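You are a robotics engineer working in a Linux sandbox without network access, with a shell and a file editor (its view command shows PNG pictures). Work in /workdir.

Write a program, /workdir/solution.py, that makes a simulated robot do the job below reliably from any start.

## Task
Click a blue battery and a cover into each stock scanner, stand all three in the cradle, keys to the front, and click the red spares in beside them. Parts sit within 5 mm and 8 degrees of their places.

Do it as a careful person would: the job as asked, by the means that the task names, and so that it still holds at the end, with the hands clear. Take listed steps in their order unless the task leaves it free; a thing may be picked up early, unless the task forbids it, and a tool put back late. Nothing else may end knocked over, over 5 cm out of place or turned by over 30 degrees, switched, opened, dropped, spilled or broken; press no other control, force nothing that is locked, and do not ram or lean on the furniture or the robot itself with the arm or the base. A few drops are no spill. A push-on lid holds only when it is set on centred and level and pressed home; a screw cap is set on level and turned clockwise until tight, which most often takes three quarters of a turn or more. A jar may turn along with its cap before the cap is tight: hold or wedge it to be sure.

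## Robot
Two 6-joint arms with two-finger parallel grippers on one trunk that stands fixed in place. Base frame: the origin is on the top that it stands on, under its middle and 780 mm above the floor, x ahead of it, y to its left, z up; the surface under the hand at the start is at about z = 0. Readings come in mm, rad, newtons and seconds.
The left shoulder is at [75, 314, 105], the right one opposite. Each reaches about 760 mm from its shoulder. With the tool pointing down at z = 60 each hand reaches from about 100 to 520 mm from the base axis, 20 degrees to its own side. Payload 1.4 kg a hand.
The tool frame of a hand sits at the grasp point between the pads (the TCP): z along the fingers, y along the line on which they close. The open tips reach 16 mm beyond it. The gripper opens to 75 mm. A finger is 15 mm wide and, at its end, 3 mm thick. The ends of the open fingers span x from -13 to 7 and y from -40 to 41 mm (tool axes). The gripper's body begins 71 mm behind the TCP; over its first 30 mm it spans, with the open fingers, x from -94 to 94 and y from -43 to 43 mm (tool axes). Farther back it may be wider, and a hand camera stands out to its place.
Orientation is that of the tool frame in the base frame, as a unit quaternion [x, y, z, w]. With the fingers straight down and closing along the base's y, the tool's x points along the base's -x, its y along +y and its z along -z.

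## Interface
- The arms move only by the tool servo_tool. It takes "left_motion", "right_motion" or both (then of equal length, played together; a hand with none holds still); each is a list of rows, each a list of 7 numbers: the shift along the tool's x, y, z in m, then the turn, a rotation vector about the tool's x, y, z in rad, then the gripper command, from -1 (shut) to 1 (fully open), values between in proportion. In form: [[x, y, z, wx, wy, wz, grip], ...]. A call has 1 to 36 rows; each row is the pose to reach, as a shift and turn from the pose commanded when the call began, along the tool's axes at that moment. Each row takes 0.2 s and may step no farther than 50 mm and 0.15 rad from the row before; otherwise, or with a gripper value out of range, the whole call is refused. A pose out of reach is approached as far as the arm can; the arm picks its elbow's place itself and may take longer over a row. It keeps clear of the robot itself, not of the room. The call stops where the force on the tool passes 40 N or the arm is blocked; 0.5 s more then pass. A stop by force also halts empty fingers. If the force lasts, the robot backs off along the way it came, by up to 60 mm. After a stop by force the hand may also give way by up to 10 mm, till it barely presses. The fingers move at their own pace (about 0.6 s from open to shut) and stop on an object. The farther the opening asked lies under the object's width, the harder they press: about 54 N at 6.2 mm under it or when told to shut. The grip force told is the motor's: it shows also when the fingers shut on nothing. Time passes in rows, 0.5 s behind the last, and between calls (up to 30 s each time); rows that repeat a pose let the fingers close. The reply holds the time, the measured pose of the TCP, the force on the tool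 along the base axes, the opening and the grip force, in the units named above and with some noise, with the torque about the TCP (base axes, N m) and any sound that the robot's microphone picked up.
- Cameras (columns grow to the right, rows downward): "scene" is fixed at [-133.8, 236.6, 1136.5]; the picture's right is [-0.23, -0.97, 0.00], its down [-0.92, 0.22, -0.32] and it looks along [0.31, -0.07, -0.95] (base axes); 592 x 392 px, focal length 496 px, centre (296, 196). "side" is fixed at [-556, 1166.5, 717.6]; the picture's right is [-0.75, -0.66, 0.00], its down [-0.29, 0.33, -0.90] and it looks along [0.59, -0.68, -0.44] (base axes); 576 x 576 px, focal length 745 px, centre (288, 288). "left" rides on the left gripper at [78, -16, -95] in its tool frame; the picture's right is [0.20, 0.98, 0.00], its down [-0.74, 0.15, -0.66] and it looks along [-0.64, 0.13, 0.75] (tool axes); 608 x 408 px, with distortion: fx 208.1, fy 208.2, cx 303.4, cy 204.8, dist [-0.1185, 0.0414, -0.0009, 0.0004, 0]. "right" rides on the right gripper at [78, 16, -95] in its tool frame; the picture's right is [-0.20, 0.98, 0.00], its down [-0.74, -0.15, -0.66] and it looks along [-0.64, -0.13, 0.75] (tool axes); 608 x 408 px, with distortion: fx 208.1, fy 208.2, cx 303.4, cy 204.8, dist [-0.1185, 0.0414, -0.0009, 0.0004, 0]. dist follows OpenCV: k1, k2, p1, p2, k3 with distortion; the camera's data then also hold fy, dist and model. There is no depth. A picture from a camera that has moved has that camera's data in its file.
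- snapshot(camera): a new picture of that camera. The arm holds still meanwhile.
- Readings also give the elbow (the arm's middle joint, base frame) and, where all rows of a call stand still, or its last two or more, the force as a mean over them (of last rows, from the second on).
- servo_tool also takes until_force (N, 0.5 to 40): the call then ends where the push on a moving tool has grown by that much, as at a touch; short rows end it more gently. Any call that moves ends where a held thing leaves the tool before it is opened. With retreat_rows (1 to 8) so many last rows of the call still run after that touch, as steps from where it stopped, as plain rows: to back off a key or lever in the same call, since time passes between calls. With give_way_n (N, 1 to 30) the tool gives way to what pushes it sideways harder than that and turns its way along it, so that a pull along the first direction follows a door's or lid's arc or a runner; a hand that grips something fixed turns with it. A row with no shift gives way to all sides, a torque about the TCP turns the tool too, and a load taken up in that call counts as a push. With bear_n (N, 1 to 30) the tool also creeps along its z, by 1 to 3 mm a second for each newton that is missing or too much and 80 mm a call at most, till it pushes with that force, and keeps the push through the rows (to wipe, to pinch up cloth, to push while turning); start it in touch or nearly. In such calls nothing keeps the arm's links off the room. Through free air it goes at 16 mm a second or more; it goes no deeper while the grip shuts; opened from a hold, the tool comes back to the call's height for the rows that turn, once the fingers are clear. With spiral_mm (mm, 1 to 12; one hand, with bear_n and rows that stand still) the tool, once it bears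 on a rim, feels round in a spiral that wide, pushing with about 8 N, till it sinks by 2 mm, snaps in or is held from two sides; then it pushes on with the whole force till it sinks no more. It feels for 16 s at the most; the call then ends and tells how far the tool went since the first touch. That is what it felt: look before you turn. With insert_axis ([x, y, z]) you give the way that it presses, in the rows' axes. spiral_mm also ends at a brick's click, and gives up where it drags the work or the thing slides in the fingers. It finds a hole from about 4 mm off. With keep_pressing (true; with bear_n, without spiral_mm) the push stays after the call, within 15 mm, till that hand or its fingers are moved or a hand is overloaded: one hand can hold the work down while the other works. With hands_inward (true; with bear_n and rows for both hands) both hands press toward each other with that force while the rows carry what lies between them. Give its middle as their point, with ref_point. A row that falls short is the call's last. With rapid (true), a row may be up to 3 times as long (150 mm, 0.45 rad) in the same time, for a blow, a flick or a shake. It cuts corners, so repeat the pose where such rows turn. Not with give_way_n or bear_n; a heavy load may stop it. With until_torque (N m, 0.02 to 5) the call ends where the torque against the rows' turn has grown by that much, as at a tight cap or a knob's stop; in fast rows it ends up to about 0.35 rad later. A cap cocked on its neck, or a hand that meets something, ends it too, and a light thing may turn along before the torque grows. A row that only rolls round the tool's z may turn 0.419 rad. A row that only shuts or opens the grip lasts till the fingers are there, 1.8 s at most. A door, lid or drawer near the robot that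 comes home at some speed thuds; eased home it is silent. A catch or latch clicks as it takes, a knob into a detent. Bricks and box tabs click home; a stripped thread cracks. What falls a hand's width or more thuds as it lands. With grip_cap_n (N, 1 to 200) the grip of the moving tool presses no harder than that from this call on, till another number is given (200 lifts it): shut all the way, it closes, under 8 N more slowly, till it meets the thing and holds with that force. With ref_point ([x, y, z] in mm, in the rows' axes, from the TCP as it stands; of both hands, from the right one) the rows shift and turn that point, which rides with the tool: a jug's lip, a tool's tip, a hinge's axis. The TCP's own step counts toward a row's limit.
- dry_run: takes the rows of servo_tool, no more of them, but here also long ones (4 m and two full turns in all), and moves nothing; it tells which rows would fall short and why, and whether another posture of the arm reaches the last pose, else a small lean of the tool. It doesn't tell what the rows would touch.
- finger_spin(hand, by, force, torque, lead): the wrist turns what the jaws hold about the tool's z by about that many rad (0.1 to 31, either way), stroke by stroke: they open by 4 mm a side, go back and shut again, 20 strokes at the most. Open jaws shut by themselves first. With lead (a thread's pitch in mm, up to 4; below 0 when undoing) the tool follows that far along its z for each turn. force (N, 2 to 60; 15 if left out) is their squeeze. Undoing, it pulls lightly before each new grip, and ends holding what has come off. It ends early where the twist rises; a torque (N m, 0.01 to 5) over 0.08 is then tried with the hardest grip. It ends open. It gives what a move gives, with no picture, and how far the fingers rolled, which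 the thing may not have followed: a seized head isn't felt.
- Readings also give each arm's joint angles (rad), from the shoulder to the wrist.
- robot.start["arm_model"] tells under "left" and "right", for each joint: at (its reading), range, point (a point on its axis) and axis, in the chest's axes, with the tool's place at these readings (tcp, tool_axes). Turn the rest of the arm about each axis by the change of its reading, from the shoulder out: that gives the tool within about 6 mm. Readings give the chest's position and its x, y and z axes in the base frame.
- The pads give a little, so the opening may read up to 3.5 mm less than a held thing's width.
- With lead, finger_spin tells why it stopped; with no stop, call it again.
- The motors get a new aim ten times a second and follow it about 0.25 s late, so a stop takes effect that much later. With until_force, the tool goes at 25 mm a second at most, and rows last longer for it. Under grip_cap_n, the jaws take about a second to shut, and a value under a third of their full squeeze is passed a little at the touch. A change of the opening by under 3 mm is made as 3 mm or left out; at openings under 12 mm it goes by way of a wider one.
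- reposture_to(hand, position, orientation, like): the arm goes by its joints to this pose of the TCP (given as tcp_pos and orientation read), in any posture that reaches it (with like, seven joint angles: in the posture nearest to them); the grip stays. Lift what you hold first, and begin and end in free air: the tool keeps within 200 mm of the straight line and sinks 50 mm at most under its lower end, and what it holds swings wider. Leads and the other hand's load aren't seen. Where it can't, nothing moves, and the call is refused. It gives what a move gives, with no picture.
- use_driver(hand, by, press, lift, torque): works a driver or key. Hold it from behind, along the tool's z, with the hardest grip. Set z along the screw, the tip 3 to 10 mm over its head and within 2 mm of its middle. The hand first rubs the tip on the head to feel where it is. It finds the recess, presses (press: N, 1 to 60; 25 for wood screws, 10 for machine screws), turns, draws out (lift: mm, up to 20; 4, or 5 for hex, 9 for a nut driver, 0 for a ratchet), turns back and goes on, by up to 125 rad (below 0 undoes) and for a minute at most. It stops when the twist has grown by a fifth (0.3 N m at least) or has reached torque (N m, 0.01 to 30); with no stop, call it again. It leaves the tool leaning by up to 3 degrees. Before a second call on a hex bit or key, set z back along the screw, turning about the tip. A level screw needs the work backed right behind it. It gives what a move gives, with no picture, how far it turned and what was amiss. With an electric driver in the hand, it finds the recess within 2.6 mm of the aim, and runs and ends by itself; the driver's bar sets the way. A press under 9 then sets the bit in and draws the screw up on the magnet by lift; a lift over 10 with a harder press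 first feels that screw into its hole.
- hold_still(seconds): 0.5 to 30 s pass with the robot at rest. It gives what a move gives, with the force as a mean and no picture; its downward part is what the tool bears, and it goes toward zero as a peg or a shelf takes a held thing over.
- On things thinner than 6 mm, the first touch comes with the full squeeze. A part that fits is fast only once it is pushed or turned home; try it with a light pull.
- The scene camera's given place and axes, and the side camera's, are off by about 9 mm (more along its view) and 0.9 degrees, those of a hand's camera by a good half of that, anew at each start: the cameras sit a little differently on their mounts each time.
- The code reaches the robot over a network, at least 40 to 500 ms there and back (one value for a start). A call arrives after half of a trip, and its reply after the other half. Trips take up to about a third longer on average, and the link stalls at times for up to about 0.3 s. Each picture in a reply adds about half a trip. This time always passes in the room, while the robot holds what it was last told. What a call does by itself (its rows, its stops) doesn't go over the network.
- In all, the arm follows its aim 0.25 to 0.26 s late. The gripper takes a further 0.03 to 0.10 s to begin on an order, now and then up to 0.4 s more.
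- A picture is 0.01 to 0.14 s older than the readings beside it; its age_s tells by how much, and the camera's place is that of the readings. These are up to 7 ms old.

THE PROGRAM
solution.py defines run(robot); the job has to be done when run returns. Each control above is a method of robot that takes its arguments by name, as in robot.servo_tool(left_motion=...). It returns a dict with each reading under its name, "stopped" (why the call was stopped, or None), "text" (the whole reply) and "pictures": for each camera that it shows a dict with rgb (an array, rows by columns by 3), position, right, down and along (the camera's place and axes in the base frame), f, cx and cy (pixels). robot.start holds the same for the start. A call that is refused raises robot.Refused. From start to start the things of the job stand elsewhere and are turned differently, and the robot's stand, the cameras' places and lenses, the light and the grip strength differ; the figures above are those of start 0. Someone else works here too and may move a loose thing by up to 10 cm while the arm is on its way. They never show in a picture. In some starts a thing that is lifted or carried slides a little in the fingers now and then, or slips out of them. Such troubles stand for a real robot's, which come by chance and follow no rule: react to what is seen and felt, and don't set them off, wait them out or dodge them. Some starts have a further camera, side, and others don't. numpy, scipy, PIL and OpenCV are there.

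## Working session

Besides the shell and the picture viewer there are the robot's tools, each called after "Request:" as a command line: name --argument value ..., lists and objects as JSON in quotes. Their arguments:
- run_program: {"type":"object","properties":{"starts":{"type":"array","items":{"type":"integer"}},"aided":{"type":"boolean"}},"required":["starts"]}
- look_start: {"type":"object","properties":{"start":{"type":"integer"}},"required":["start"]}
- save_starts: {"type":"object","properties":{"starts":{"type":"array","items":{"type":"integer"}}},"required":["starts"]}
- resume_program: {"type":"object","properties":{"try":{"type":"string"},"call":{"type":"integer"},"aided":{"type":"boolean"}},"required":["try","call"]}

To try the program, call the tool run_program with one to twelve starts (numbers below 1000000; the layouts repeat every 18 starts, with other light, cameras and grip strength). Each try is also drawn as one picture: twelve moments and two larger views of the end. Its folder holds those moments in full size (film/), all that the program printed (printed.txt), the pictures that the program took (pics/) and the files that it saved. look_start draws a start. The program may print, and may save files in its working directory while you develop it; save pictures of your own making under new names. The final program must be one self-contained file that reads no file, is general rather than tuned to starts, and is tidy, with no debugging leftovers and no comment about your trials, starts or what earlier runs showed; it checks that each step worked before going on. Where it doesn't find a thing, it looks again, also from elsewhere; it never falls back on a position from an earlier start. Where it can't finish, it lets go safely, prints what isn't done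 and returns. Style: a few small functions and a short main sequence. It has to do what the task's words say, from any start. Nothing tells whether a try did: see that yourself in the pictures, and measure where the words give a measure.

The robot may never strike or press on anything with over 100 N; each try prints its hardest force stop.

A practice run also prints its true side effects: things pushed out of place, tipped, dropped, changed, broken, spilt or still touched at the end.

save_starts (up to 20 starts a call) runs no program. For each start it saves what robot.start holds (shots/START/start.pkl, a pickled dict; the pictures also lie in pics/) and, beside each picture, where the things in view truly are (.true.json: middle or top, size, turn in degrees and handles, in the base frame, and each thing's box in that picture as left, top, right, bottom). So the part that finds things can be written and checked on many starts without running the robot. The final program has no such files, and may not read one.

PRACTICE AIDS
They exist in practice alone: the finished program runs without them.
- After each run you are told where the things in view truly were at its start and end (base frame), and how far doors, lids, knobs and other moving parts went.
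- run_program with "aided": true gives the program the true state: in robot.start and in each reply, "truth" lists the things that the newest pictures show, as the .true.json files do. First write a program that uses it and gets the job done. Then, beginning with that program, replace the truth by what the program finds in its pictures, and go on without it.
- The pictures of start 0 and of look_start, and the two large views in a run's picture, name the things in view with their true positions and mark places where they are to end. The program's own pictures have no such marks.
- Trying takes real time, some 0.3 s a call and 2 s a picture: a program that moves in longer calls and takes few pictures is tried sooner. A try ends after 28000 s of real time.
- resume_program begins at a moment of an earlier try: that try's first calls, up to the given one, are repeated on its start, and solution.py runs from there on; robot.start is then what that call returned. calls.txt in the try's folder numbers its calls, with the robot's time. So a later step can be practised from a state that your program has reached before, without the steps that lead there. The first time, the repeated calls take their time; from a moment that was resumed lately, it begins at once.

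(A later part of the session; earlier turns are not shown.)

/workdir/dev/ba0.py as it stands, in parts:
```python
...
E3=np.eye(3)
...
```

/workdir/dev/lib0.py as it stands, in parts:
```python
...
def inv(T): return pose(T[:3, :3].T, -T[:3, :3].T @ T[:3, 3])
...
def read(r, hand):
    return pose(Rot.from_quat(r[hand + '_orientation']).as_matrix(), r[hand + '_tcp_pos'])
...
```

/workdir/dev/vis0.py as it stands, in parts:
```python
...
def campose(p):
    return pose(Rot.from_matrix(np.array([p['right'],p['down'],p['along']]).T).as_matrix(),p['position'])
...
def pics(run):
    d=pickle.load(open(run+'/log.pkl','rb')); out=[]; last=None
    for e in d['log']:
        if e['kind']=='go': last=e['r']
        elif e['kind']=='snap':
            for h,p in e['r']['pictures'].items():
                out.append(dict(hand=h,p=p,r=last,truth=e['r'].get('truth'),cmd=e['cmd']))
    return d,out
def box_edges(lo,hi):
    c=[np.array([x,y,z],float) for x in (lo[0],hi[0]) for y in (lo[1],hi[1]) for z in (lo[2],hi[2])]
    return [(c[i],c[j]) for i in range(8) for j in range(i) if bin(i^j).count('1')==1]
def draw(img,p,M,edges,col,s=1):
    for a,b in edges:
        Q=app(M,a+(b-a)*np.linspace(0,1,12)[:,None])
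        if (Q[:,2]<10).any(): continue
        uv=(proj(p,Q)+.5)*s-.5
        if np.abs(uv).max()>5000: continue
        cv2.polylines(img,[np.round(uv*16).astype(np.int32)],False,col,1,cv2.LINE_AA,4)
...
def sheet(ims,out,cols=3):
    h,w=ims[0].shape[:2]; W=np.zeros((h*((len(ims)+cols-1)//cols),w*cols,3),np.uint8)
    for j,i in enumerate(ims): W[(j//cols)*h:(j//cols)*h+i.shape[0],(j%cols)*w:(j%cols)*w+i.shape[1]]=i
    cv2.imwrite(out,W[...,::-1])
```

Request:
run_program --starts '[1,2,3,5]' --aided true

```text
start 1: the program ran to its end; ended at 104 s after 63 calls; force stops 3, the hardest at 48 N; side effects: none; picture: runs/004_start1/film.png
truly, at the start (base frame, mm): stock scanner middle [425.0, 485.0, 21.0], turned -88.0 degrees; stock scanner middle [423.0, 585.0, 21.0], turned -93.0 degrees; stock scanner middle [207.0, 516.0, 21.0], turned 53.0 degrees; scanner battery middle [217.0, -210.0, 15.0], turned -87.0 degrees; scanner battery middle [219.0, -290.0, 15.0], turned -94.0 degrees; scanner battery middle [281.0, -229.0, 15.0], turned 8.0 degrees; spare battery middle [301.0, -290.0, 18.0], turned -92.0 degrees; spare battery middle [381.0, -210.0, 18.0], turned -85.0 degrees; battery cover middle [381.0, -295.0, 17.0], turned -90.0 degrees; battery cover middle [467.0, -212.0, 17.0], turned -90.0 degrees; battery cover middle [469.0, -295.0, 17.0], turned -90.0 degrees; scanner cradle middle [243.0, 220.0, 30.0], turned -90.0 degrees; leaflet middle [430.0, 224.0, 133.0], turned -89.0 degrees; kit board middle [345.0, 150.0, 4.0], turned -90.0 degrees; rubber stamp middle [250.0, -370.0, 39.0], turned -90.0 degrees; price checker middle [612.0, -395.0, 104.0], turned -90.0 degrees
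truly, at the end (base frame, mm): stock scanner middle [425.0, 485.0, 21.0], turned -88.0 degrees; stock scanner middle [423.0, 585.0, 21.0], turned -93.0 degrees; stock scanner middle [207.0, 516.0, 21.0], turned 53.0 degrees; scanner battery middle [217.0, -210.0, 15.0], turned -87.0 degrees; scanner battery middle [219.0, -290.0, 15.0], turned -94.0 degrees; scanner battery middle [281.0, -229.0, 15.0], turned 8.0 degrees; spare battery middle [301.0, -290.0, 18.0], turned -92.0 degrees; spare battery middle [381.0, -210.0, 18.0], turned -85.0 degrees; battery cover middle [381.0, -295.0, 17.0], turned -90.0 degrees; battery cover middle [467.0, -212.0, 17.0], turned -90.0 degrees; battery cover middle [469.0, -295.0, 17.0], turned -90.0 degrees; kit board middle [345.0, 150.0, 4.0], turned -90.0 degrees; scanner cradle middle [243.0, 220.0, 30.0], turned -90.0 degrees; leaflet middle [443.0, 228.0, 133.0], turned -90.0 degrees; conditioner bottle middle [583.0, 86.0, 161.0], turned -96.0 degrees; flip lid middle [582.0, 86.0, 60.0], turned to 0.0 degrees (shut 0.0, open 165.0)
truly, parts that move: kitchen scale tare button slides from 0 (shut) to 2 (open) mm: -0 at the start, -0 to -0 on the way, -0 at the end; flip lid turns from 0 (shut) to 165 (open) degrees: 0 at the start, 0 to 0 on the way, 0 at the end; price checker switch slides from 0 (shut) to 14 (open) mm: 0 at the start, 0 to 0 on the way, 0 at the end
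.2] F [1.4, -0.1, 0.6] w 74.9 None ['stops so far: 3, the hardest at 48 N']
left t 49.9 cmd [370. 510. 100.] err [-3.  -0.1  3. ] [-0.4  0.5 -0.4] F [-0.8, -0.2, -0.8] w 75.1 None ['stops so far: 3, the hardest at 48 N']
left t 52.0 cmd [280. 490. 140.] err [ 1.1  0.  -1.9] [ 0.5 -0.4  0.4] F [0.7, 0.4, 1.1] w 75.1 None ['stops so far: 3, the hardest at 48 N']
left t 56.0 cmd [280. 490. 140.] err [-1.3  0.4 -0.3] [-0.2  0.5 -0.3] F [0.2, -0.1, -0.2] w 75.1 None ['stops so far: 3, the hardest at 48 N']
left t 60.5 cmd [260. 350. 140.] err [ 0.8 -0.1 -0.9] [0.  0.1 0.3] F [1.1, 0.3, 0.6] w 75.1 None ['stops so far: 3, the hardest at 48 N']
left t 62.7 cmd [243. 280. 200.] err [-1.2  1.6  0.5] [-0.2 -0.1 -0. ] F [-0.3, -0.5, 1.1] w 75.1 None ['stops so far: 3, the hardest at 48 N']
left t 65.0 cmd [260. 220. 120.] err [ 0.4 -0.7 -1.2] [ 0.5 -0.2  0. ] F [-0.3, 0.6, 0.2] w 75.1 None ['stops so far: 3, the hardest at 48 N']
left t 67.2 cmd [260. 110. 120.] err [-0.2  2.   0. ] [-0.5  0.2 -0.1] F [-1.0, 0.8, -0.1] w 75.1 None ['stops so far: 3, the hardest at 48 N']
left t 71.5 cmd [260. 110. 120.] err [-0.2 -2.4 -0.1] [0.2 0.2 0.4] F [0.2, 0.7, 0.3] w 75.1 None ['stops so far: 3, the hardest at 48 N']
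left t 77.5 cmd [260. 110. 120.] err [0.4 1.1 0. ] [ 0.2  0.1 -0.6] F [-0.3, 0.6, -0.2] w 75.1 None ['stops so far: 3, the hardest at 48 N']
left t 82.6 cmd [150. -10.  70.] err [ 0.9 -0.3  0.6] [-0.1 -0.2  0.4] F [0.0, 0.2, 1.3] w 75.1 None ['stops so far: 3, the hardest at 48 N']
left t 84.2 cmd [150. -10.  70.] err [ 0.4 -0.4  0.2] [-0.1 -0.2  0.1] F [0.7, 0.5, 0.3] w 38.0 None ['stops so far: 3, the hardest at 48 N']
left t 85.7 cmd [150. -10.  70.] err [-0.1 -1.  -0.2] [ 0.3 -0.  -0.2] F [1.0, -0.3, -0.5] w 0.0 None ['stops so far: 3, the hardest at 48 N']
left t 88.1 cmd [243.  90. 200.] err [0.1 1.7 0.3] [0.4 0.1 0.1] F [-0.1, 0.9, -0.5] w 74.7 None ['stops so far: 3, the hardest at 48 N']
right t 91.1 cmd [ 243. -110.  160.] err [-0.2 -0.1 -0.3] [-0.4 -0.1  0. ] F [0.6, 1.3, -0.1] w 74.9 None ['stops so far: 3, the hardest at 48 N']
right t 94.9 cmd [243. -30. 150.] err [-0.8  0.9 -0.2] [ 0.1  0.2 -0.2] F [1.1, 0.4, -0.5] w 74.9 None ['stops so far: 3, the hardest at 48 N']
left t 98.3 cmd [243.  90. 140.] err [ 0.7 -0.2 -0.9] [-0.3  0.3  0.1] F [0.4, 0.1, 0.6] w 74.7 None ['stops so far: 3, the hardest at 48 N']
left t 103.2 cmd [243.  90. 140.] err [-0.4 -0.2  0.3] [-0.6 -0.5 -0.2] F [-0.6, 1.1, -0.7] w 74.7 None ['stops so far: 3, the hardest at 48 N']

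start 2: the program ran to its end; ended at 116 s after 63 calls; force stops 6, the hardest at 69 N; side effects: none; picture: runs/004_start2/film.png
truly, at the start (base frame, mm): stock scanner middle [425.0, 535.0, 21.0], turned -88.0 degrees; stock scanner middle [400.0, 636.0, 21.0], turned -89.0 degrees; stock scanner middle [252.0, 602.0, 21.0], turned -4.0 degrees; scanner battery middle [229.0, -144.0, 15.0], turned 19.0 degrees; scanner battery middle [219.0, -240.0, 15.0], turned -94.0 degrees; scanner battery middle [299.0, -160.0, 15.0], turned -88.0 degrees; spare battery middle [301.0, -240.0, 18.0], turned -92.0 degrees; spare battery middle [381.0, -160.0, 18.0], turned -85.0 degrees; battery cover middle [381.0, -245.0, 17.0], turned -90.0 degrees; battery cover middle [486.0, -162.0, 17.0], turned 119.0 degrees; battery cover middle [469.0, -245.0, 17.0], turned -90.0 degrees; rubber stamp middle [250.0, -320.0, 39.0], turned -90.0 degrees; price checker middle [612.0, -345.0, 104.0], turned -90.0 degrees; block of goods-in forms middle [265.0, -460.0, 5.0], turned -90.0 degrees; scanner cradle middle [243.0, 270.0, 30.0], turned -90.0 degrees; ticket printer switch middle [525.0, -524.0, 103.0], slid to 0.0 (shut 0.0, open 14.0)
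truly, at the end (base frame, mm): stock scanner middle [425.0, 535.0, 21.0], turned -88.0 degrees; stock scanner middle [400.0, 636.0, 21.0], turned -89.0 degrees; stock scanner middle [252.0, 602.0, 21.0], turned -4.0 degrees; scanner battery middle [229.0, -144.0, 15.0], turned 19.0 degrees; scanner battery middle [297.0, -164.0, 15.0], turned -93.0 degrees; spare battery middle [301.0, -240.0, 18.0], turned -92.0 degrees; spare battery middle [365.0, -188.0, 18.0], turned -117.0 degrees; battery cover middle [381.0, -245.0, 17.0], turned -90.0 degrees; battery cover middle [486.0, -163.0, 17.0], turned 121.0 degrees; battery cover middle [469.0, -245.0, 17.0], turned -90.0 degrees; leaflet middle [274.0, 3.0, 151.0], turned -21.0 degrees; kit board middle [345.0, 200.0, 4.0], turned -90.0 degrees; scanner cradle middle [243.0, 270.0, 30.0], turned -90.0 degrees; rubber stamp middle [250.0, -320.0, 39.0], turned -90.0 degrees; conditioner bottle middle [578.0, 135.0, 161.0], turned -82.0 degrees; flip lid middle [578.0, 135.0, 60.0], turned to 0.0 degrees (shut 0.0, open 165.0)
truly, parts that move: ticket printer switch slides from 0 (shut) to 14 (open) mm: 0 at the start, 0 to 0 on the way, 0 at the end; price checker switch slides from 0 (shut) to 14 (open) mm: 0 at the start, 0 to 0 on the way, 0 at the end; flip lid turns from 0 (shut) to 165 (open) degrees: 0 at the start, 0 to 0 on the way, 0 at the end; flip lid turns from 0 (shut) to 165 (open) degrees: 0 at the start, 0 to 0 on the way, 0 at the end; flip lid turns from 0 (shut) to 165 (open) degrees: 0 at the start, 0 to 0 on the way, 0 at the end
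 (the readings are from after the stop); the commanded pose is now the measured one']
left t 94.0 cmd [150.  40.  70.] err [37.7  8.9 16.6] [-2.8 -3.2 28.7] F [2.7, -2.0, 5.3] w 37.8 stopped in row 4 (left hand): the arm was blocked (forearm on something outside); the commanded pose is now the measured one ['the left forearm leant on something, up to 47 N', 'hardest press of base, trunk or arm so far: 62 N', 'stops so far: 5, the hardest at 69 N', 'stopped in row 4 (left hand): the arm was blocked (forearm on something outside); the commanded pose is now the measured one']
left t 96.0 cmd [150.  40.  70.] err [30.3  6.7 14.4] [-2.9 -2.1 22.6] F [0.8, 0.8, 0.0] w 0.0 stopped in row 4 (left hand): the force on the tool passed its limit at 42 N (the readings are from after the stop); the commanded pose is now the measured one ['the left forearm leant on something, up to 27 N', 'hardest press of base, trunk or arm so far: 62 N', 'stops so far: 6, the hardest at 69 N', 'stopped in row 4 (left hand): the force on the tool passed its limit at 42 N (the readings are from after the stop); the commanded pose is now the measured one']
left t 98.7 cmd [243. 140. 200.] err [ 0.9 -0.5 -0.6] [ 0.8 -0.4 -0.7] F [0.9, 0.7, 0.7] w 74.9 None ['the left forearm leant on something, up to 6 N', 'hardest press of base, trunk or arm so far: 62 N', 'stops so far: 6, the hardest at 69 N']
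right t 101.9 cmd [243. -60. 160.] err [-13.2 -10.    3.4] [-2.6  3.6 -1.3] F [-0.7, 0.4, -0.3] w 74.9 None ['hardest press of base, trunk or arm so far: 62 N', 'stops so far: 6, the hardest at 69 N']
right t 104.1 cmd [243.  20. 150.] err [ -8.9 -61.9 -34.7] [-45.   23.4 -21.9] F [2.3, -0.1, 0.5] w 74.9 stopped in row 8 (right hand): the force on the tool passed its limit at 40 N (the readings are from after the stop); the commanded pose is now the measured one ['hardest press of base, trunk or arm so far: 62 N', 'stops so far: 7, the hardest at 69 N', 'stopped in row 8 (right hand): the force on the tool passed its limit at 40 N (the readings are from after the stop); the commanded pose is now the measured one']
left t 109.0 cmd [243. 140. 140.] err [-2.   7.1 -1.1] [1.5 0.  0.4] F [0.5, -0.5, -0.5] w 74.9 None ['hardest press of base, trunk or arm so far: 62 N', 'stops so far: 7, the hardest at 69 N']
left t 114.9 cmd [243. 140. 140.] err [-0.7 -0.7  0.6] [-0.6  0.  -0.2] F [0.2, 0.6, -0.7] w 74.9 None ['hardest press of base, trunk or arm so far: 62 N', 'stops so far: 7, the hardest at 69 N']

start 3: the program ran to its end; ended at 111 s after 63 calls; force stops 3, the hardest at 58 N; side effects: stocktake leaflet is still touched; picture: runs/004_start3/film.png
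truly, at the start (base frame, mm): stock scanner middle [425.0, 535.0, 21.0], turned -88.0 degrees; stock scanner middle [423.0, 635.0, 21.0], turned -93.0 degrees; stock scanner middle [263.0, 585.0, 21.0], turned -89.0 degrees; scanner battery middle [217.0, -160.0, 15.0], turned -87.0 degrees; scanner battery middle [219.0, -240.0, 15.0], turned -94.0 degrees; scanner battery middle [299.0, -160.0, 15.0], turned -88.0 degrees; spare battery middle [301.0, -240.0, 18.0], turned -92.0 degrees; spare battery middle [381.0, -160.0, 18.0], turned -85.0 degrees; battery cover middle [381.0, -245.0, 17.0], turned -90.0 degrees; battery cover middle [467.0, -162.0, 17.0], turned -90.0 degrees; battery cover middle [469.0, -245.0, 17.0], turned -90.0 degrees; rubber stamp middle [250.0, -320.0, 39.0], turned -90.0 degrees; price checker middle [612.0, -345.0, 104.0], turned -90.0 degrees; scanner cradle middle [243.0, 270.0, 30.0], turned -90.0 degrees; block of goods-in forms middle [265.0, -460.0, 5.0], turned -90.0 degrees; ticket printer switch middle [525.0, -524.0, 103.0], slid to 0.0 (shut 0.0, open 14.0)
truly, at the end (base frame, mm): stock scanner middle [425.0, 535.0, 21.0], turned -88.0 degrees; stock scanner middle [423.0, 635.0, 21.0], turned -93.0 degrees; stock scanner middle [263.0, 585.0, 21.0], turned -89.0 degrees; scanner battery middle [217.0, -160.0, 15.0], turned -87.0 degrees; scanner battery middle [219.0, -240.0, 15.0], turned -94.0 degrees; scanner battery middle [295.0, -166.0, 15.0], turned -93.0 degrees; spare battery middle [301.0, -240.0, 18.0], turned -92.0 degrees; spare battery middle [356.0, -191.0, 18.0], turned -119.0 degrees; battery cover middle [381.0, -245.0, 17.0], turned -90.0 degrees; battery cover middle [477.0, -182.0, 17.0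], turned -76.0 degrees; battery cover middle [470.0, -248.0, 17.0], turned -88.0 degrees; leaflet middle [307.0, 74.0, 164.0], turned -12.0 degrees; kit board middle [345.0, 200.0, 4.0], turned -90.0 degrees; scanner cradle middle [243.0, 270.0, 30.0], turned -90.0 degrees; rubber stamp middle [250.0, -320.0, 39.0], turned -90.0 degrees; shampoo bottle middle [655.0, -107.0, 160.0], turned -92.0 degrees
truly, parts that move: ticket printer switch slides from 0 (shut) to 14 (open) mm: 0 at the start, 0 to 0 on the way, 0 at the end; flip lid turns from 0 (shut) to 165 (open) degrees: 0 at the start, 0 to 0 on the way, 0 at the end; flip lid turns from 0 (shut) to 165 (open) degrees: 0 at the start, 0 to 0 on the way, 0 at the end; flip lid turns from 0 (shut) to 165 (open) degrees: 0 at the start, 0 to 0 on the way, 0 at the end
utside); the commanded pose is now the measured one']
left t 93.4 cmd [150.  40.  70.] err [27.4  5.7 13.3] [-2.3 -1.5 21. ] F [2.9, 1.8, -0.7] w 0.0 stopped in row 4 (left hand): the arm was blocked (forearm on something outside); the commanded pose is now the measured one ['the left forearm leant on something, up to 43 N', 'hardest press of base, trunk or arm so far: 57 N', 'stops so far: 6, the hardest at 58 N', 'stopped in row 4 (left hand): the arm was blocked (forearm on something outside); the commanded pose is now the measured one']
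left t 94.9 cmd [243. 140. 200.] err [ -65.5 -103.1 -108.8] [18.1 19.4 13.4] F [1.4, -4.9, 15.4] w 73.6 stopped in row 2 (left hand): the arm was blocked (hand on something outside); the commanded pose is now the measured one ['the left forearm leant on something, up to 33 N', 'hardest press of base, trunk or arm so far: 57 N', 'stops so far: 7, the hardest at 58 N', 'stopped in row 2 (left hand): the arm was blocked (hand on something outside); the commanded pose is now the measured one']
right t 96.4 cmd [243. -60. 160.] err [  25.  -136.7   -5.5] [-19.   26.6 -53. ] F [-1.3, 0.0, -1.6] w 75.0 stopped in row 4 (left hand): the arm was blocked (forearm on something outside); the commanded pose is now the measured one ['the left forearm leant on something, up to 25 N', 'hardest press of base, trunk or arm so far: 57 N', 'stops so far: 8, the hardest at 58 N', 'stopped in row 4 (left hand): the arm was blocked (forearm on something outside); the commanded pose is now the measured one']
right t 99.2 cmd [243.  20. 150.] err [  84.6 -122.6  -57.9] [-40.1  46.2 -55.2] F [-0.1, -0.2, 0.1] w 75.0 stopped in row 11 (left hand): the arm was blocked (forearm on something outside); the commanded pose is now the measured one ['the left forearm leant on something, up to 41 N', 'hardest press of base, trunk or arm so far: 57 N', 'stops so far: 9, the hardest at 58 N', 'stopped in row 11 (left hand): the arm was blocked (forearm on something outside); the commanded pose is now the measured one']
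left t 104.6 cmd [243. 140. 140.] err [-29.9  39.9  22.3] [ 7.7  4.  10.8] F [1.9, 0.0, -1.4] w 74.9 None ['the left forearm leant on something, up to 9 N', 'hardest press of base, trunk or arm so far: 57 N', 'stops so far: 9, the hardest at 58 N']
left t 110.4 cmd [243. 140. 140.] err [-4.9 -0.4  0.5] [-1.   1.5  0. ] F [0.0, -0.1, -0.8] w 75.0 None ['hardest press of base, trunk or arm so far: 57 N', 'stops so far: 9, the hardest at 58 N']

start 5: the program ran to its end; ended at 99 s after 63 calls; force stops 4, the hardest at 52 N; side effects: stocktake leaflet is still touched; picture: runs/004_start5/film.png
truly, at the start (base frame, mm): stock scanner middle [425.0, 535.0, 21.0], turned -88.0 degrees; stock scanner middle [423.0, 635.0, 21.0], turned -93.0 degrees; stock scanner middle [203.0, 600.0, 21.0], turned -48.0 degrees; scanner battery middle [217.0, -160.0, 15.0], turned -87.0 degrees; scanner battery middle [229.0, -236.0, 15.0], turned -150.0 degrees; scanner battery middle [303.0, -170.0, 15.0], turned 87.0 degrees; spare battery middle [301.0, -240.0, 18.0], turned -92.0 degrees; spare battery middle [381.0, -160.0, 18.0], turned -85.0 degrees; battery cover middle [381.0, -245.0, 17.0], turned -90.0 degrees; battery cover middle [467.0, -162.0, 17.0], turned -90.0 degrees; battery cover middle [469.0, -245.0, 17.0], turned -90.0 degrees; rubber stamp middle [250.0, -320.0, 39.0], turned -90.0 degrees; price checker middle [612.0, -345.0, 104.0], turned -90.0 degrees; block of goods-in forms middle [265.0, -460.0, 5.0], turned -90.0 degrees; scanner cradle middle [243.0, 270.0, 30.0], turned -90.0 degrees; ticket printer switch middle [525.0, -524.0, 103.0], slid to 0.0 (shut 0.0, open 14.0)
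truly, at the end (base frame, mm): stock scanner middle [425.0, 535.0, 21.0], turned -88.0 degrees; stock scanner middle [423.0, 635.0, 21.0], turned -93.0 degrees; stock scanner middle [203.0, 600.0, 21.0], turned -48.0 degrees; scanner battery middle [217.0, -160.0, 15.0], turned -87.0 degrees; scanner battery middle [229.0, -236.0, 15.0], turned -150.0 degrees; scanner battery middle [303.0, -170.0, 15.0], turned 87.0 degrees; spare battery middle [301.0, -240.0, 18.0], turned -92.0 degrees; spare battery middle [364.0, -185.0, 18.0], turned -112.0 degrees; battery cover middle [381.0, -245.0, 17.0], turned -90.0 degrees; battery cover middle [469.0, -194.0, 17.0], turned -60.0 degrees; battery cover middle [471.0, -254.0, 17.0], turned -81.0 degrees; leaflet middle [266.0, 42.0, 152.0], turned -6.0 degrees; kit board middle [345.0, 200.0, 4.0], turned -90.0 degrees; scanner cradle middle [243.0, 270.0, 30.0], turned -90.0 degrees; rubber stamp middle [250.0, -320.0, 39.0], turned -90.0 degrees; conditioner bottle middle [579.0, 128.0, 161.0], turned -85.0 degrees
truly, parts that move: ticket printer switch slides from 0 (shut) to 14 (open) mm: 0 at the start, 0 to 0 on the way, 0 at the end; price checker switch slides from 0 (shut) to 14 (open) mm: 0 at the start, 0 to 0 on the way, 0 at the end; flip lid turns from 0 (shut) to 165 (open) degrees: 0 at the start, 0 to 0 on the way, 0 at the end; flip lid turns from 0 (shut) to 165 (open) degrees: 0 at the start, 0 to 0 on the way, 0 at the end; flip lid turns from 0 (shut) to 165 (open) degrees: 0 at the start, 0 to 0 on the way, 0 at the end
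, the hardest at 52 N', 'stopped in row 16 (left hand): the arm was blocked (forearm on something outside); the commanded pose is now the measured one']
left t 80.4 cmd [150.  40.  70.] err [38.3 10.1 17.3] [-3.4 -2.3 31.4] F [1.9, -0.6, 4.4] w 38.0 stopped in row 4 (left hand): the arm was blocked (forearm on something outside); the commanded pose is now the measured one ['the left forearm leant on something, up to 37 N', 'hardest press of base, trunk or arm so far: 49 N', 'stops so far: 5, the hardest at 52 N', 'stopped in row 4 (left hand): the arm was blocked (forearm on something outside); the commanded pose is now the measured one']
left t 82.0 cmd [150.  40.  70.] err [26.3  3.2 17.4] [-3.3 -0.9 22.3] F [0.0, -0.8, 4.1] w 0.0 stopped in row 4 (left hand): the arm was blocked (forearm on something outside); the commanded pose is now the measured one ['the left forearm leant on something, up to 36 N', 'hardest press of base, trunk or arm so far: 49 N', 'stops so far: 6, the hardest at 52 N', 'stopped in row 4 (left hand): the arm was blocked (forearm on something outside); the commanded pose is now the measured one']
left t 84.1 cmd [243. 140. 200.] err [ 1.1  0.  -1.2] [ 0.5 -0.1 -0.8] F [0.0, -0.4, -0.8] w 74.7 None ['the left forearm leant on something, up to 18 N', 'hardest press of base, trunk or arm so far: 49 N', 'stops so far: 6, the hardest at 52 N']
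right t 87.3 cmd [243. -60. 160.] err [-7.1 -4.6  3.5] [-0.8  1.7 -0.6] F [-0.1, -0.2, -0.8] w 75.1 None ['hardest press of base, trunk or arm so far: 49 N', 'stops so far: 6, the hardest at 52 N']
right t 90.0 cmd [243.  20. 150.] err [-20.3 -52.  -59.7] [-38.7  21.3 -11.8] F [-1.4, -4.9, 0.7] w 75.1 stopped in row 11 (right hand): the force on the tool passed its limit at 40 N (the readings are from after the stop); the commanded pose is now the measured one ['hardest press of base, trunk or arm so far: 49 N', 'stops so far: 7, the hardest at 52 N', 'stopped in row 11 (right hand): the force on the tool passed its limit at 40 N (the readings are from after the stop); the commanded pose is now the measured one']
left t 93.7 cmd [243. 140. 140.] err [ 6.  -2.   7.6] [-1.2 -1.8  1.2] F [-0.1, -0.8, 0.7] w 74.7 None ['hardest press of base, trunk or arm so far: 49 N', 'stops so far: 7, the hardest at 52 N']
left t 98.5 cmd [243. 140. 140.] err [ 2.6 -1.4 -0.3] [-0.8 -0.5  0.1] F [0.1, 0.7, 0.9] w 74.7 None ['hardest press of base, trunk or arm so far: 49 N', 'stops so far: 7, the hardest at 52 N']
```

```bash
cd /workdir/runs; for s in 1 2; do grep -n "stopped" 004_start$s/printed.txt | head -3 | cut -c1-330; done; cut -c1-110 004_start1/printed.txt | head -15
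```

```text
11:right t 39.2 cmd [400. -80.  70.] err [-23.   69.1  36.7] [13.4 -5.7 17.9] F [-4.8, 1.4, 3.2] w 74.5 stopped in row 9 (right hand): the force on the tool passed its limit at 43 N (the readings are from after the stop); the commanded pose is now the measured one ['stops so far: 1, the hardest at 43 N', 'stopped in row 9 (right
12:right t 41.8 cmd [400. -80.  70.] err [-3.3 54.2 37.3] [14.1 -4.8 11.8] F [-3.2, 2.0, 5.8] w 33.7 stopped in row 5 (right hand): the force on the tool passed its limit at 48 N (the readings are from after the stop); the commanded pose is now the measured one ['stops so far: 2, the hardest at 48 N', 'stopped in row 5 (right ha
13:right t 44.3 cmd [400. -80.  70.] err [-11.3  45.3  34. ] [13.4 -1.2 10.1] F [-5.4, 0.4, 5.4] w 0.0 stopped in row 5 (right hand): the force on the tool passed its limit at 46 N (the readings are from after the stop); the commanded pose is now the measured one ['stops so far: 3, the hardest at 48 N', 'stopped in row 5 (right 
11:right t 45.0 cmd [400. -30.  70.] err [-30.7  66.1  41. ] [13.7 -4.5 18. ] F [-2.2, 1.0, 6.9] w 74.6 stopped in row 9 (right hand): the force on the tool passed its limit at 50 N (the readings are from after the stop); the commanded pose is now the measured one ['stops so far: 1, the hardest at 50 N', 'stopped in row 9 (right
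12:right t 48.0 cmd [400. -30.  70.] err [ 3.7 27.  42.7] [ 7.8 -7.   6.8] F [-1.0, 1.8, 7.3] w 37.4 stopped in row 5 (right hand): the force on the tool passed its limit at 46 N (the readings are from after the stop); the commanded pose is now the measured one ['stops so far: 2, the hardest at 50 N', 'stopped in row 5 (right ha
13:right t 49.9 cmd [400. -30.  70.] err [-8.1  1.1 38.7] [ 2.2 -2.5  1.4] F [-6.1, -3.4, 13.4] w 0.0 stopped in row 3 (right hand): the force on the tool passed its limit at 42 N (the readings are from after the stop); the commanded pose is now the measured one ['stops so far: 3, the hardest at 50 N', 'stopped in row 3 (right h
right t 1.8 cmd [ 430. -250.  100.] err [-0.1  0.8  0. ] [ 0.3 -0.2  0.1] F [-0.7, -0.6, 0.4] w 75.1 None []
right t 4.2 cmd [ 330. -250.  110.] err [ 0.1 -0.8 -0.4] [-0.2  0.5  0.2] F [0.5, 0.3, 0.2] w 75.1 None []
right t 6.1 cmd [ 260. -250.  110.] err [1.  0.8 1.2] [ 0.1  0.1 -0.2] F [0.9, 0.2, -0.5] w 75.1 None []
right t 8.1 cmd [ 330. -250.  110.] err [0.5 0.5 0.2] [-0.2 -0.5  0.1] F [-0.7, 0.8, -0.4] w 75.1 None []
right t 11.8 cmd [ 330. -230.  130.] err [-0.8 -0.4 -1.8] [ 0.3  0.  -0.2] F [0.5, 0.7, -0.3] w 75.1 None []
right t 17.7 cmd [ 330. -230.  130.] err [-0.5 -0.3  0.8] [-0.2  0.3  0.4] F [0.2, -0.1, -0.7] w 75.1 None []
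right t 24.9 cmd [ 330. -230.  130.] err [0.2 1.1 0.7] [ 0.  -0.2 -0.5] F [1.0, -0.2, 0.1] w 75.1 None []
right t 29.9 cmd [ 300. -250.  150.] err [-0.7  0.6 -0.7] [-0.2  0.1  0.2] F [1.1, 0.2, 0.5] w 75.1 None []
right t 33.8 cmd [243.  10. 100.] err [0.8 0.  0.8] [ 0.3 -0.1 -0.2] F [-0.9, -0.7, 0.1] w 75.1 None []
right t 35.7 cmd [243.  70. 100.] err [ 0.5 -0.9 -0.7] [-0.2  0.3  0.1] F [0.2, -0.4, -0.2] w 75.1 None []
right t 39.2 cmd [400. -80.  70.] err [-23.   69.1  36.7] [13.4 -5.7 17.9] F [-4.8, 1.4, 3.2] w 74.5 stopped i
right t 41.8 cmd [400. -80.  70.] err [-3.3 54.2 37.3] [14.1 -4.8 11.8] F [-3.2, 2.0, 5.8] w 33.7 stopped in r
right t 44.3 cmd [400. -80.  70.] err [-11.3  45.3  34. ] [13.4 -1.2 10.1] F [-5.4, 0.4, 5.4] w 0.0 stopped in
right t 47.1 cmd [ 300. -250.  140.] err [-4.1 -2.1  5.1] [-2.9 -0.3 -2.2] F [1.4, -0.1, 0.6] w 74.9 None ['st
left t 49.9 cmd [370. 510. 100.] err [-3.  -0.1  3. ] [-0.4  0.5 -0.4] F [-0.8, -0.2, -0.8] w 75.1 None ['stop
```

View /workdir/runs/004_start2/film.png

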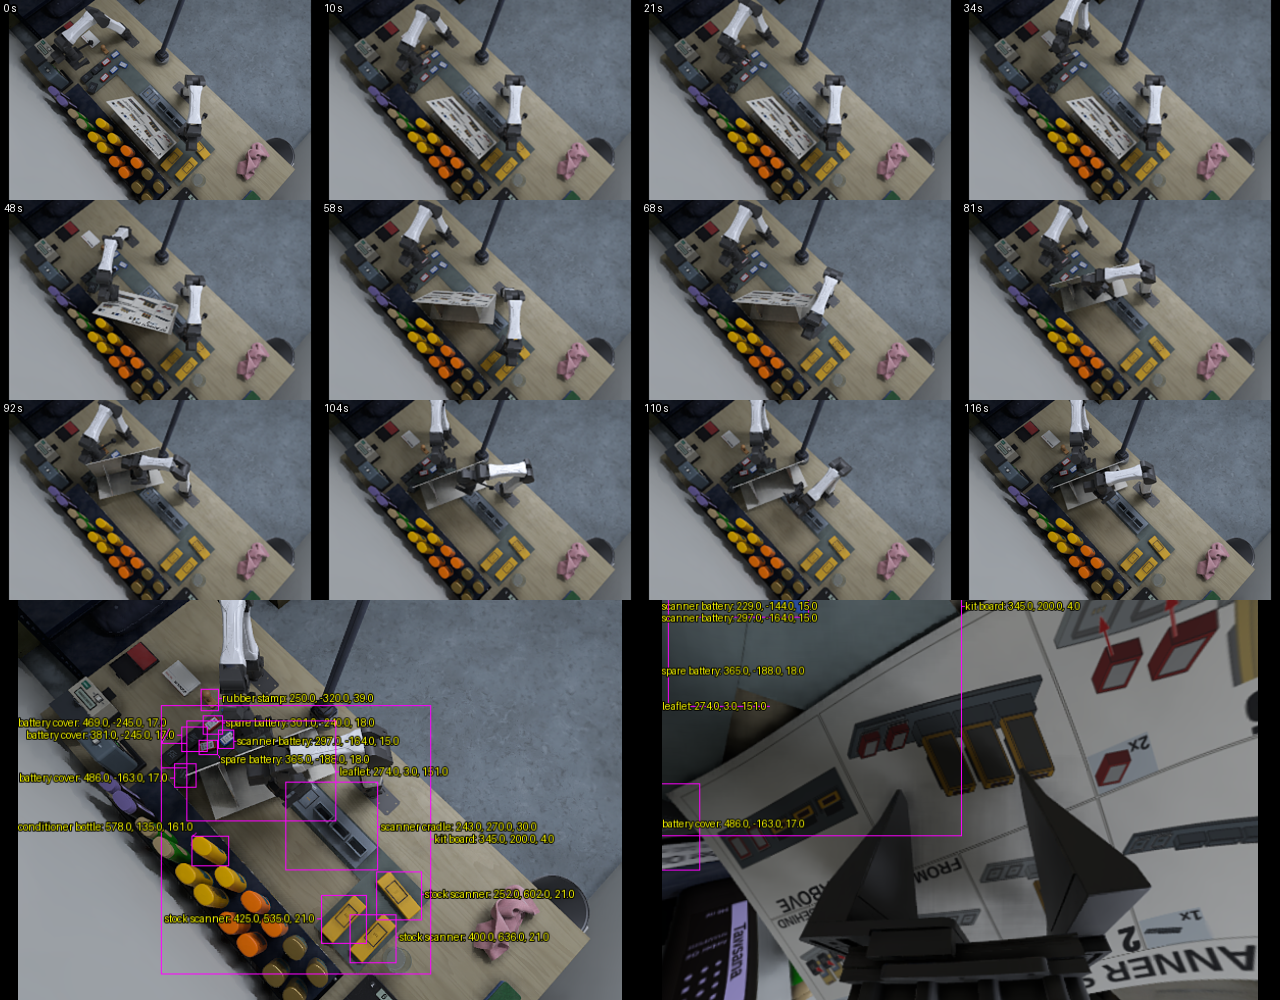

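```bash
cd /workdir/dev; cat > t5.py <<'E'
from ba0 import *
d,P=pics('../runs/004_start1')
print(len(P))
ims=[]
for k,other in [(-7,'left'),(-6,'right'),(-4,'left'),(-2,'left'),(-1,'left'),(-5,'right')]:
    e=P[k];p=e['p'];s=1.5
    im=cv2.resize(np.clip(p['rgb']*1.5,0,255).astype(np.uint8),None,fx=s,fy=s,interpolation=cv2.INTER_CUBIC)
    M=inv(campose(p))@read(e['r'],other)
    draw(im,p,M,box_edges((-94,-43,-101),(94,43,-71)),(0,255,0),s)
    draw(im,p,M,[(np.zeros(3),30*E3[0])],(255,0,0),s);draw(im,p,M,[(np.array([0,-37.5,0]),37.5*E3[1])],(255,255,0),s)
    if e['hand']=='side': im=im[150:762]
    im=np.pad(im,((0,0),(0,912-im.shape[1]),(0,0)))
    ims.append(im)
sheet(ims,'../pics/a.png',2)
E
python3 t5.py
```

```text
32
```

View /workdir/pics/a.png

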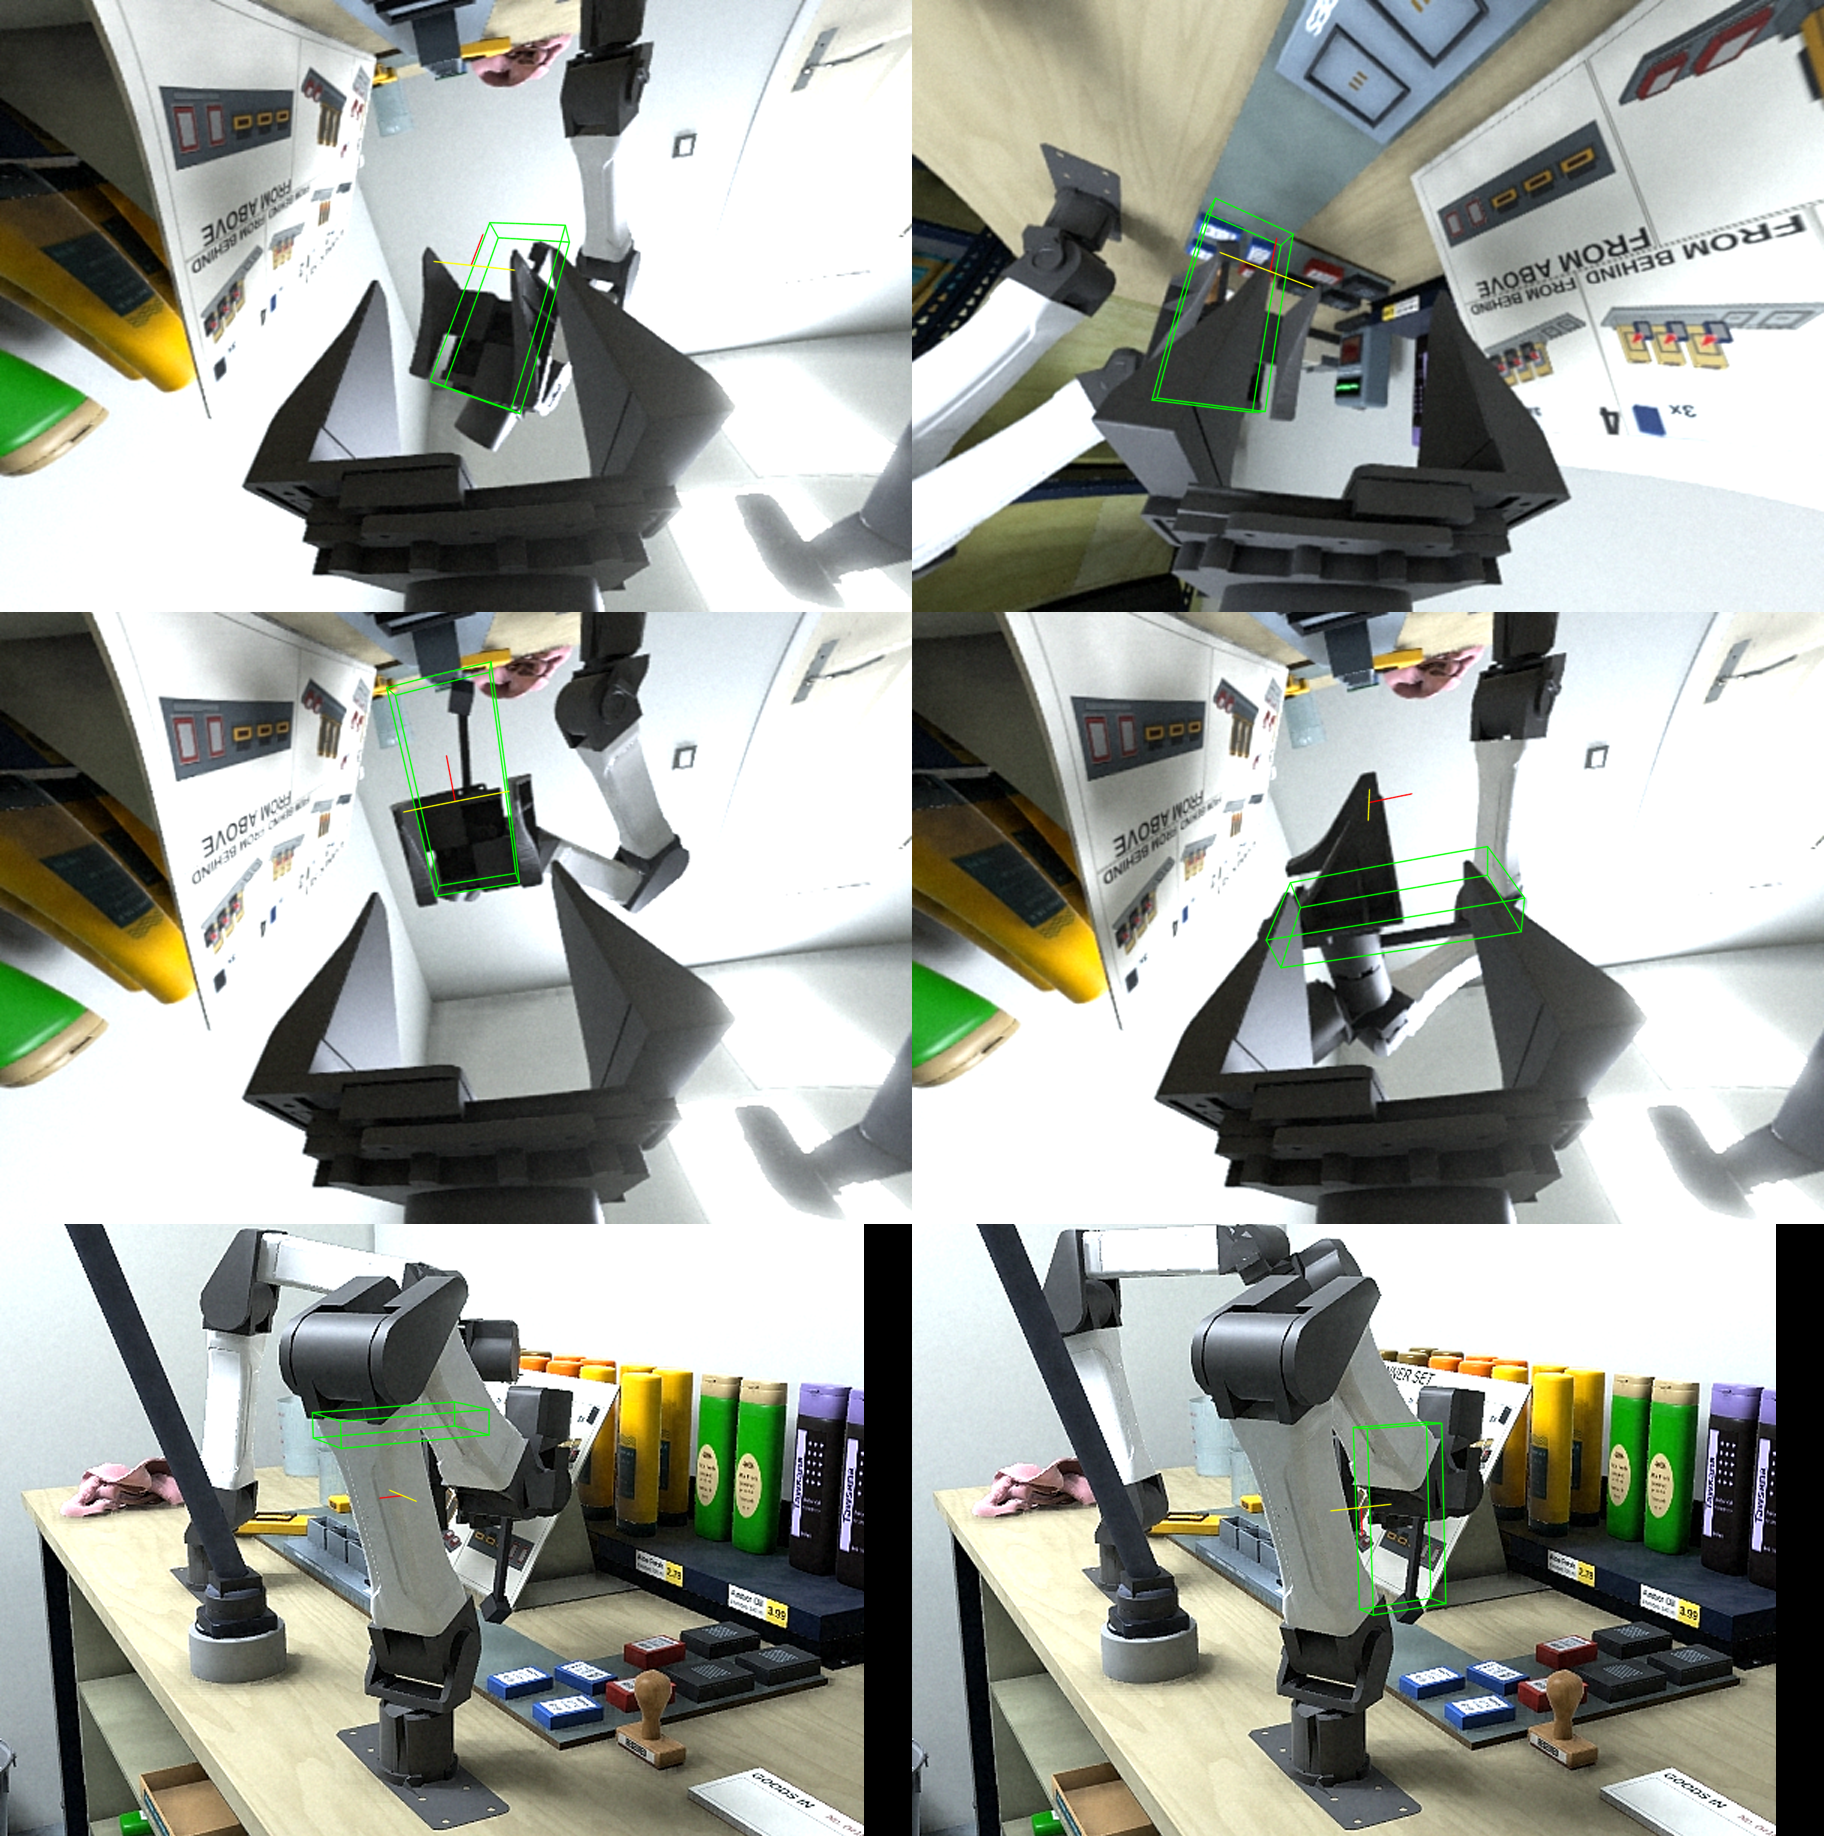

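```bash
cd /workdir/dev; cat > t6.py <<'E'
from ba0 import *
d,P=pics('../runs/004_start1')
ims=[]
for k in (22,23,24):
    e=P[k];p=e['p'];s=4;print(e['hand'],e['r']['left_width'])
    im=np.clip(255*(p['rgb']/255.)**.6*1.2,0,255).astype(np.uint8)[150:370,120:470]
    im=cv2.resize(im,None,fx=2.6,fy=2.6,interpolation=cv2.INTER_CUBIC)
    for x in range(120,470,20): cv2.putText(im,str(x),(int((x-120+.5)*2.6),10),0,.35,(255,0,0)); im[:,int((x-120+.5)*2.6)][::6]=(0,255,0)
    for y in range(160,370,20): cv2.putText(im,str(y),(0,int((y-150+.5)*2.6)),0,.35,(255,0,0)); im[int((y-150+.5)*2.6)][::6]=(0,255,0)
    ims.append(im)
e=P[-2];im=cv2.resize(np.clip(255*(e['p']['rgb']/255.)**.6*1.2,0,255).astype(np.uint8)[90:310,150:500],None,fx=2.6,fy=2.6,interpolation=cv2.INTER_CUBIC);ims.append(im)
sheet(ims,'../pics/a.png',2)
E
python3 t6.py
```

```text
left 75.1
left 38.0
left 0.0
```

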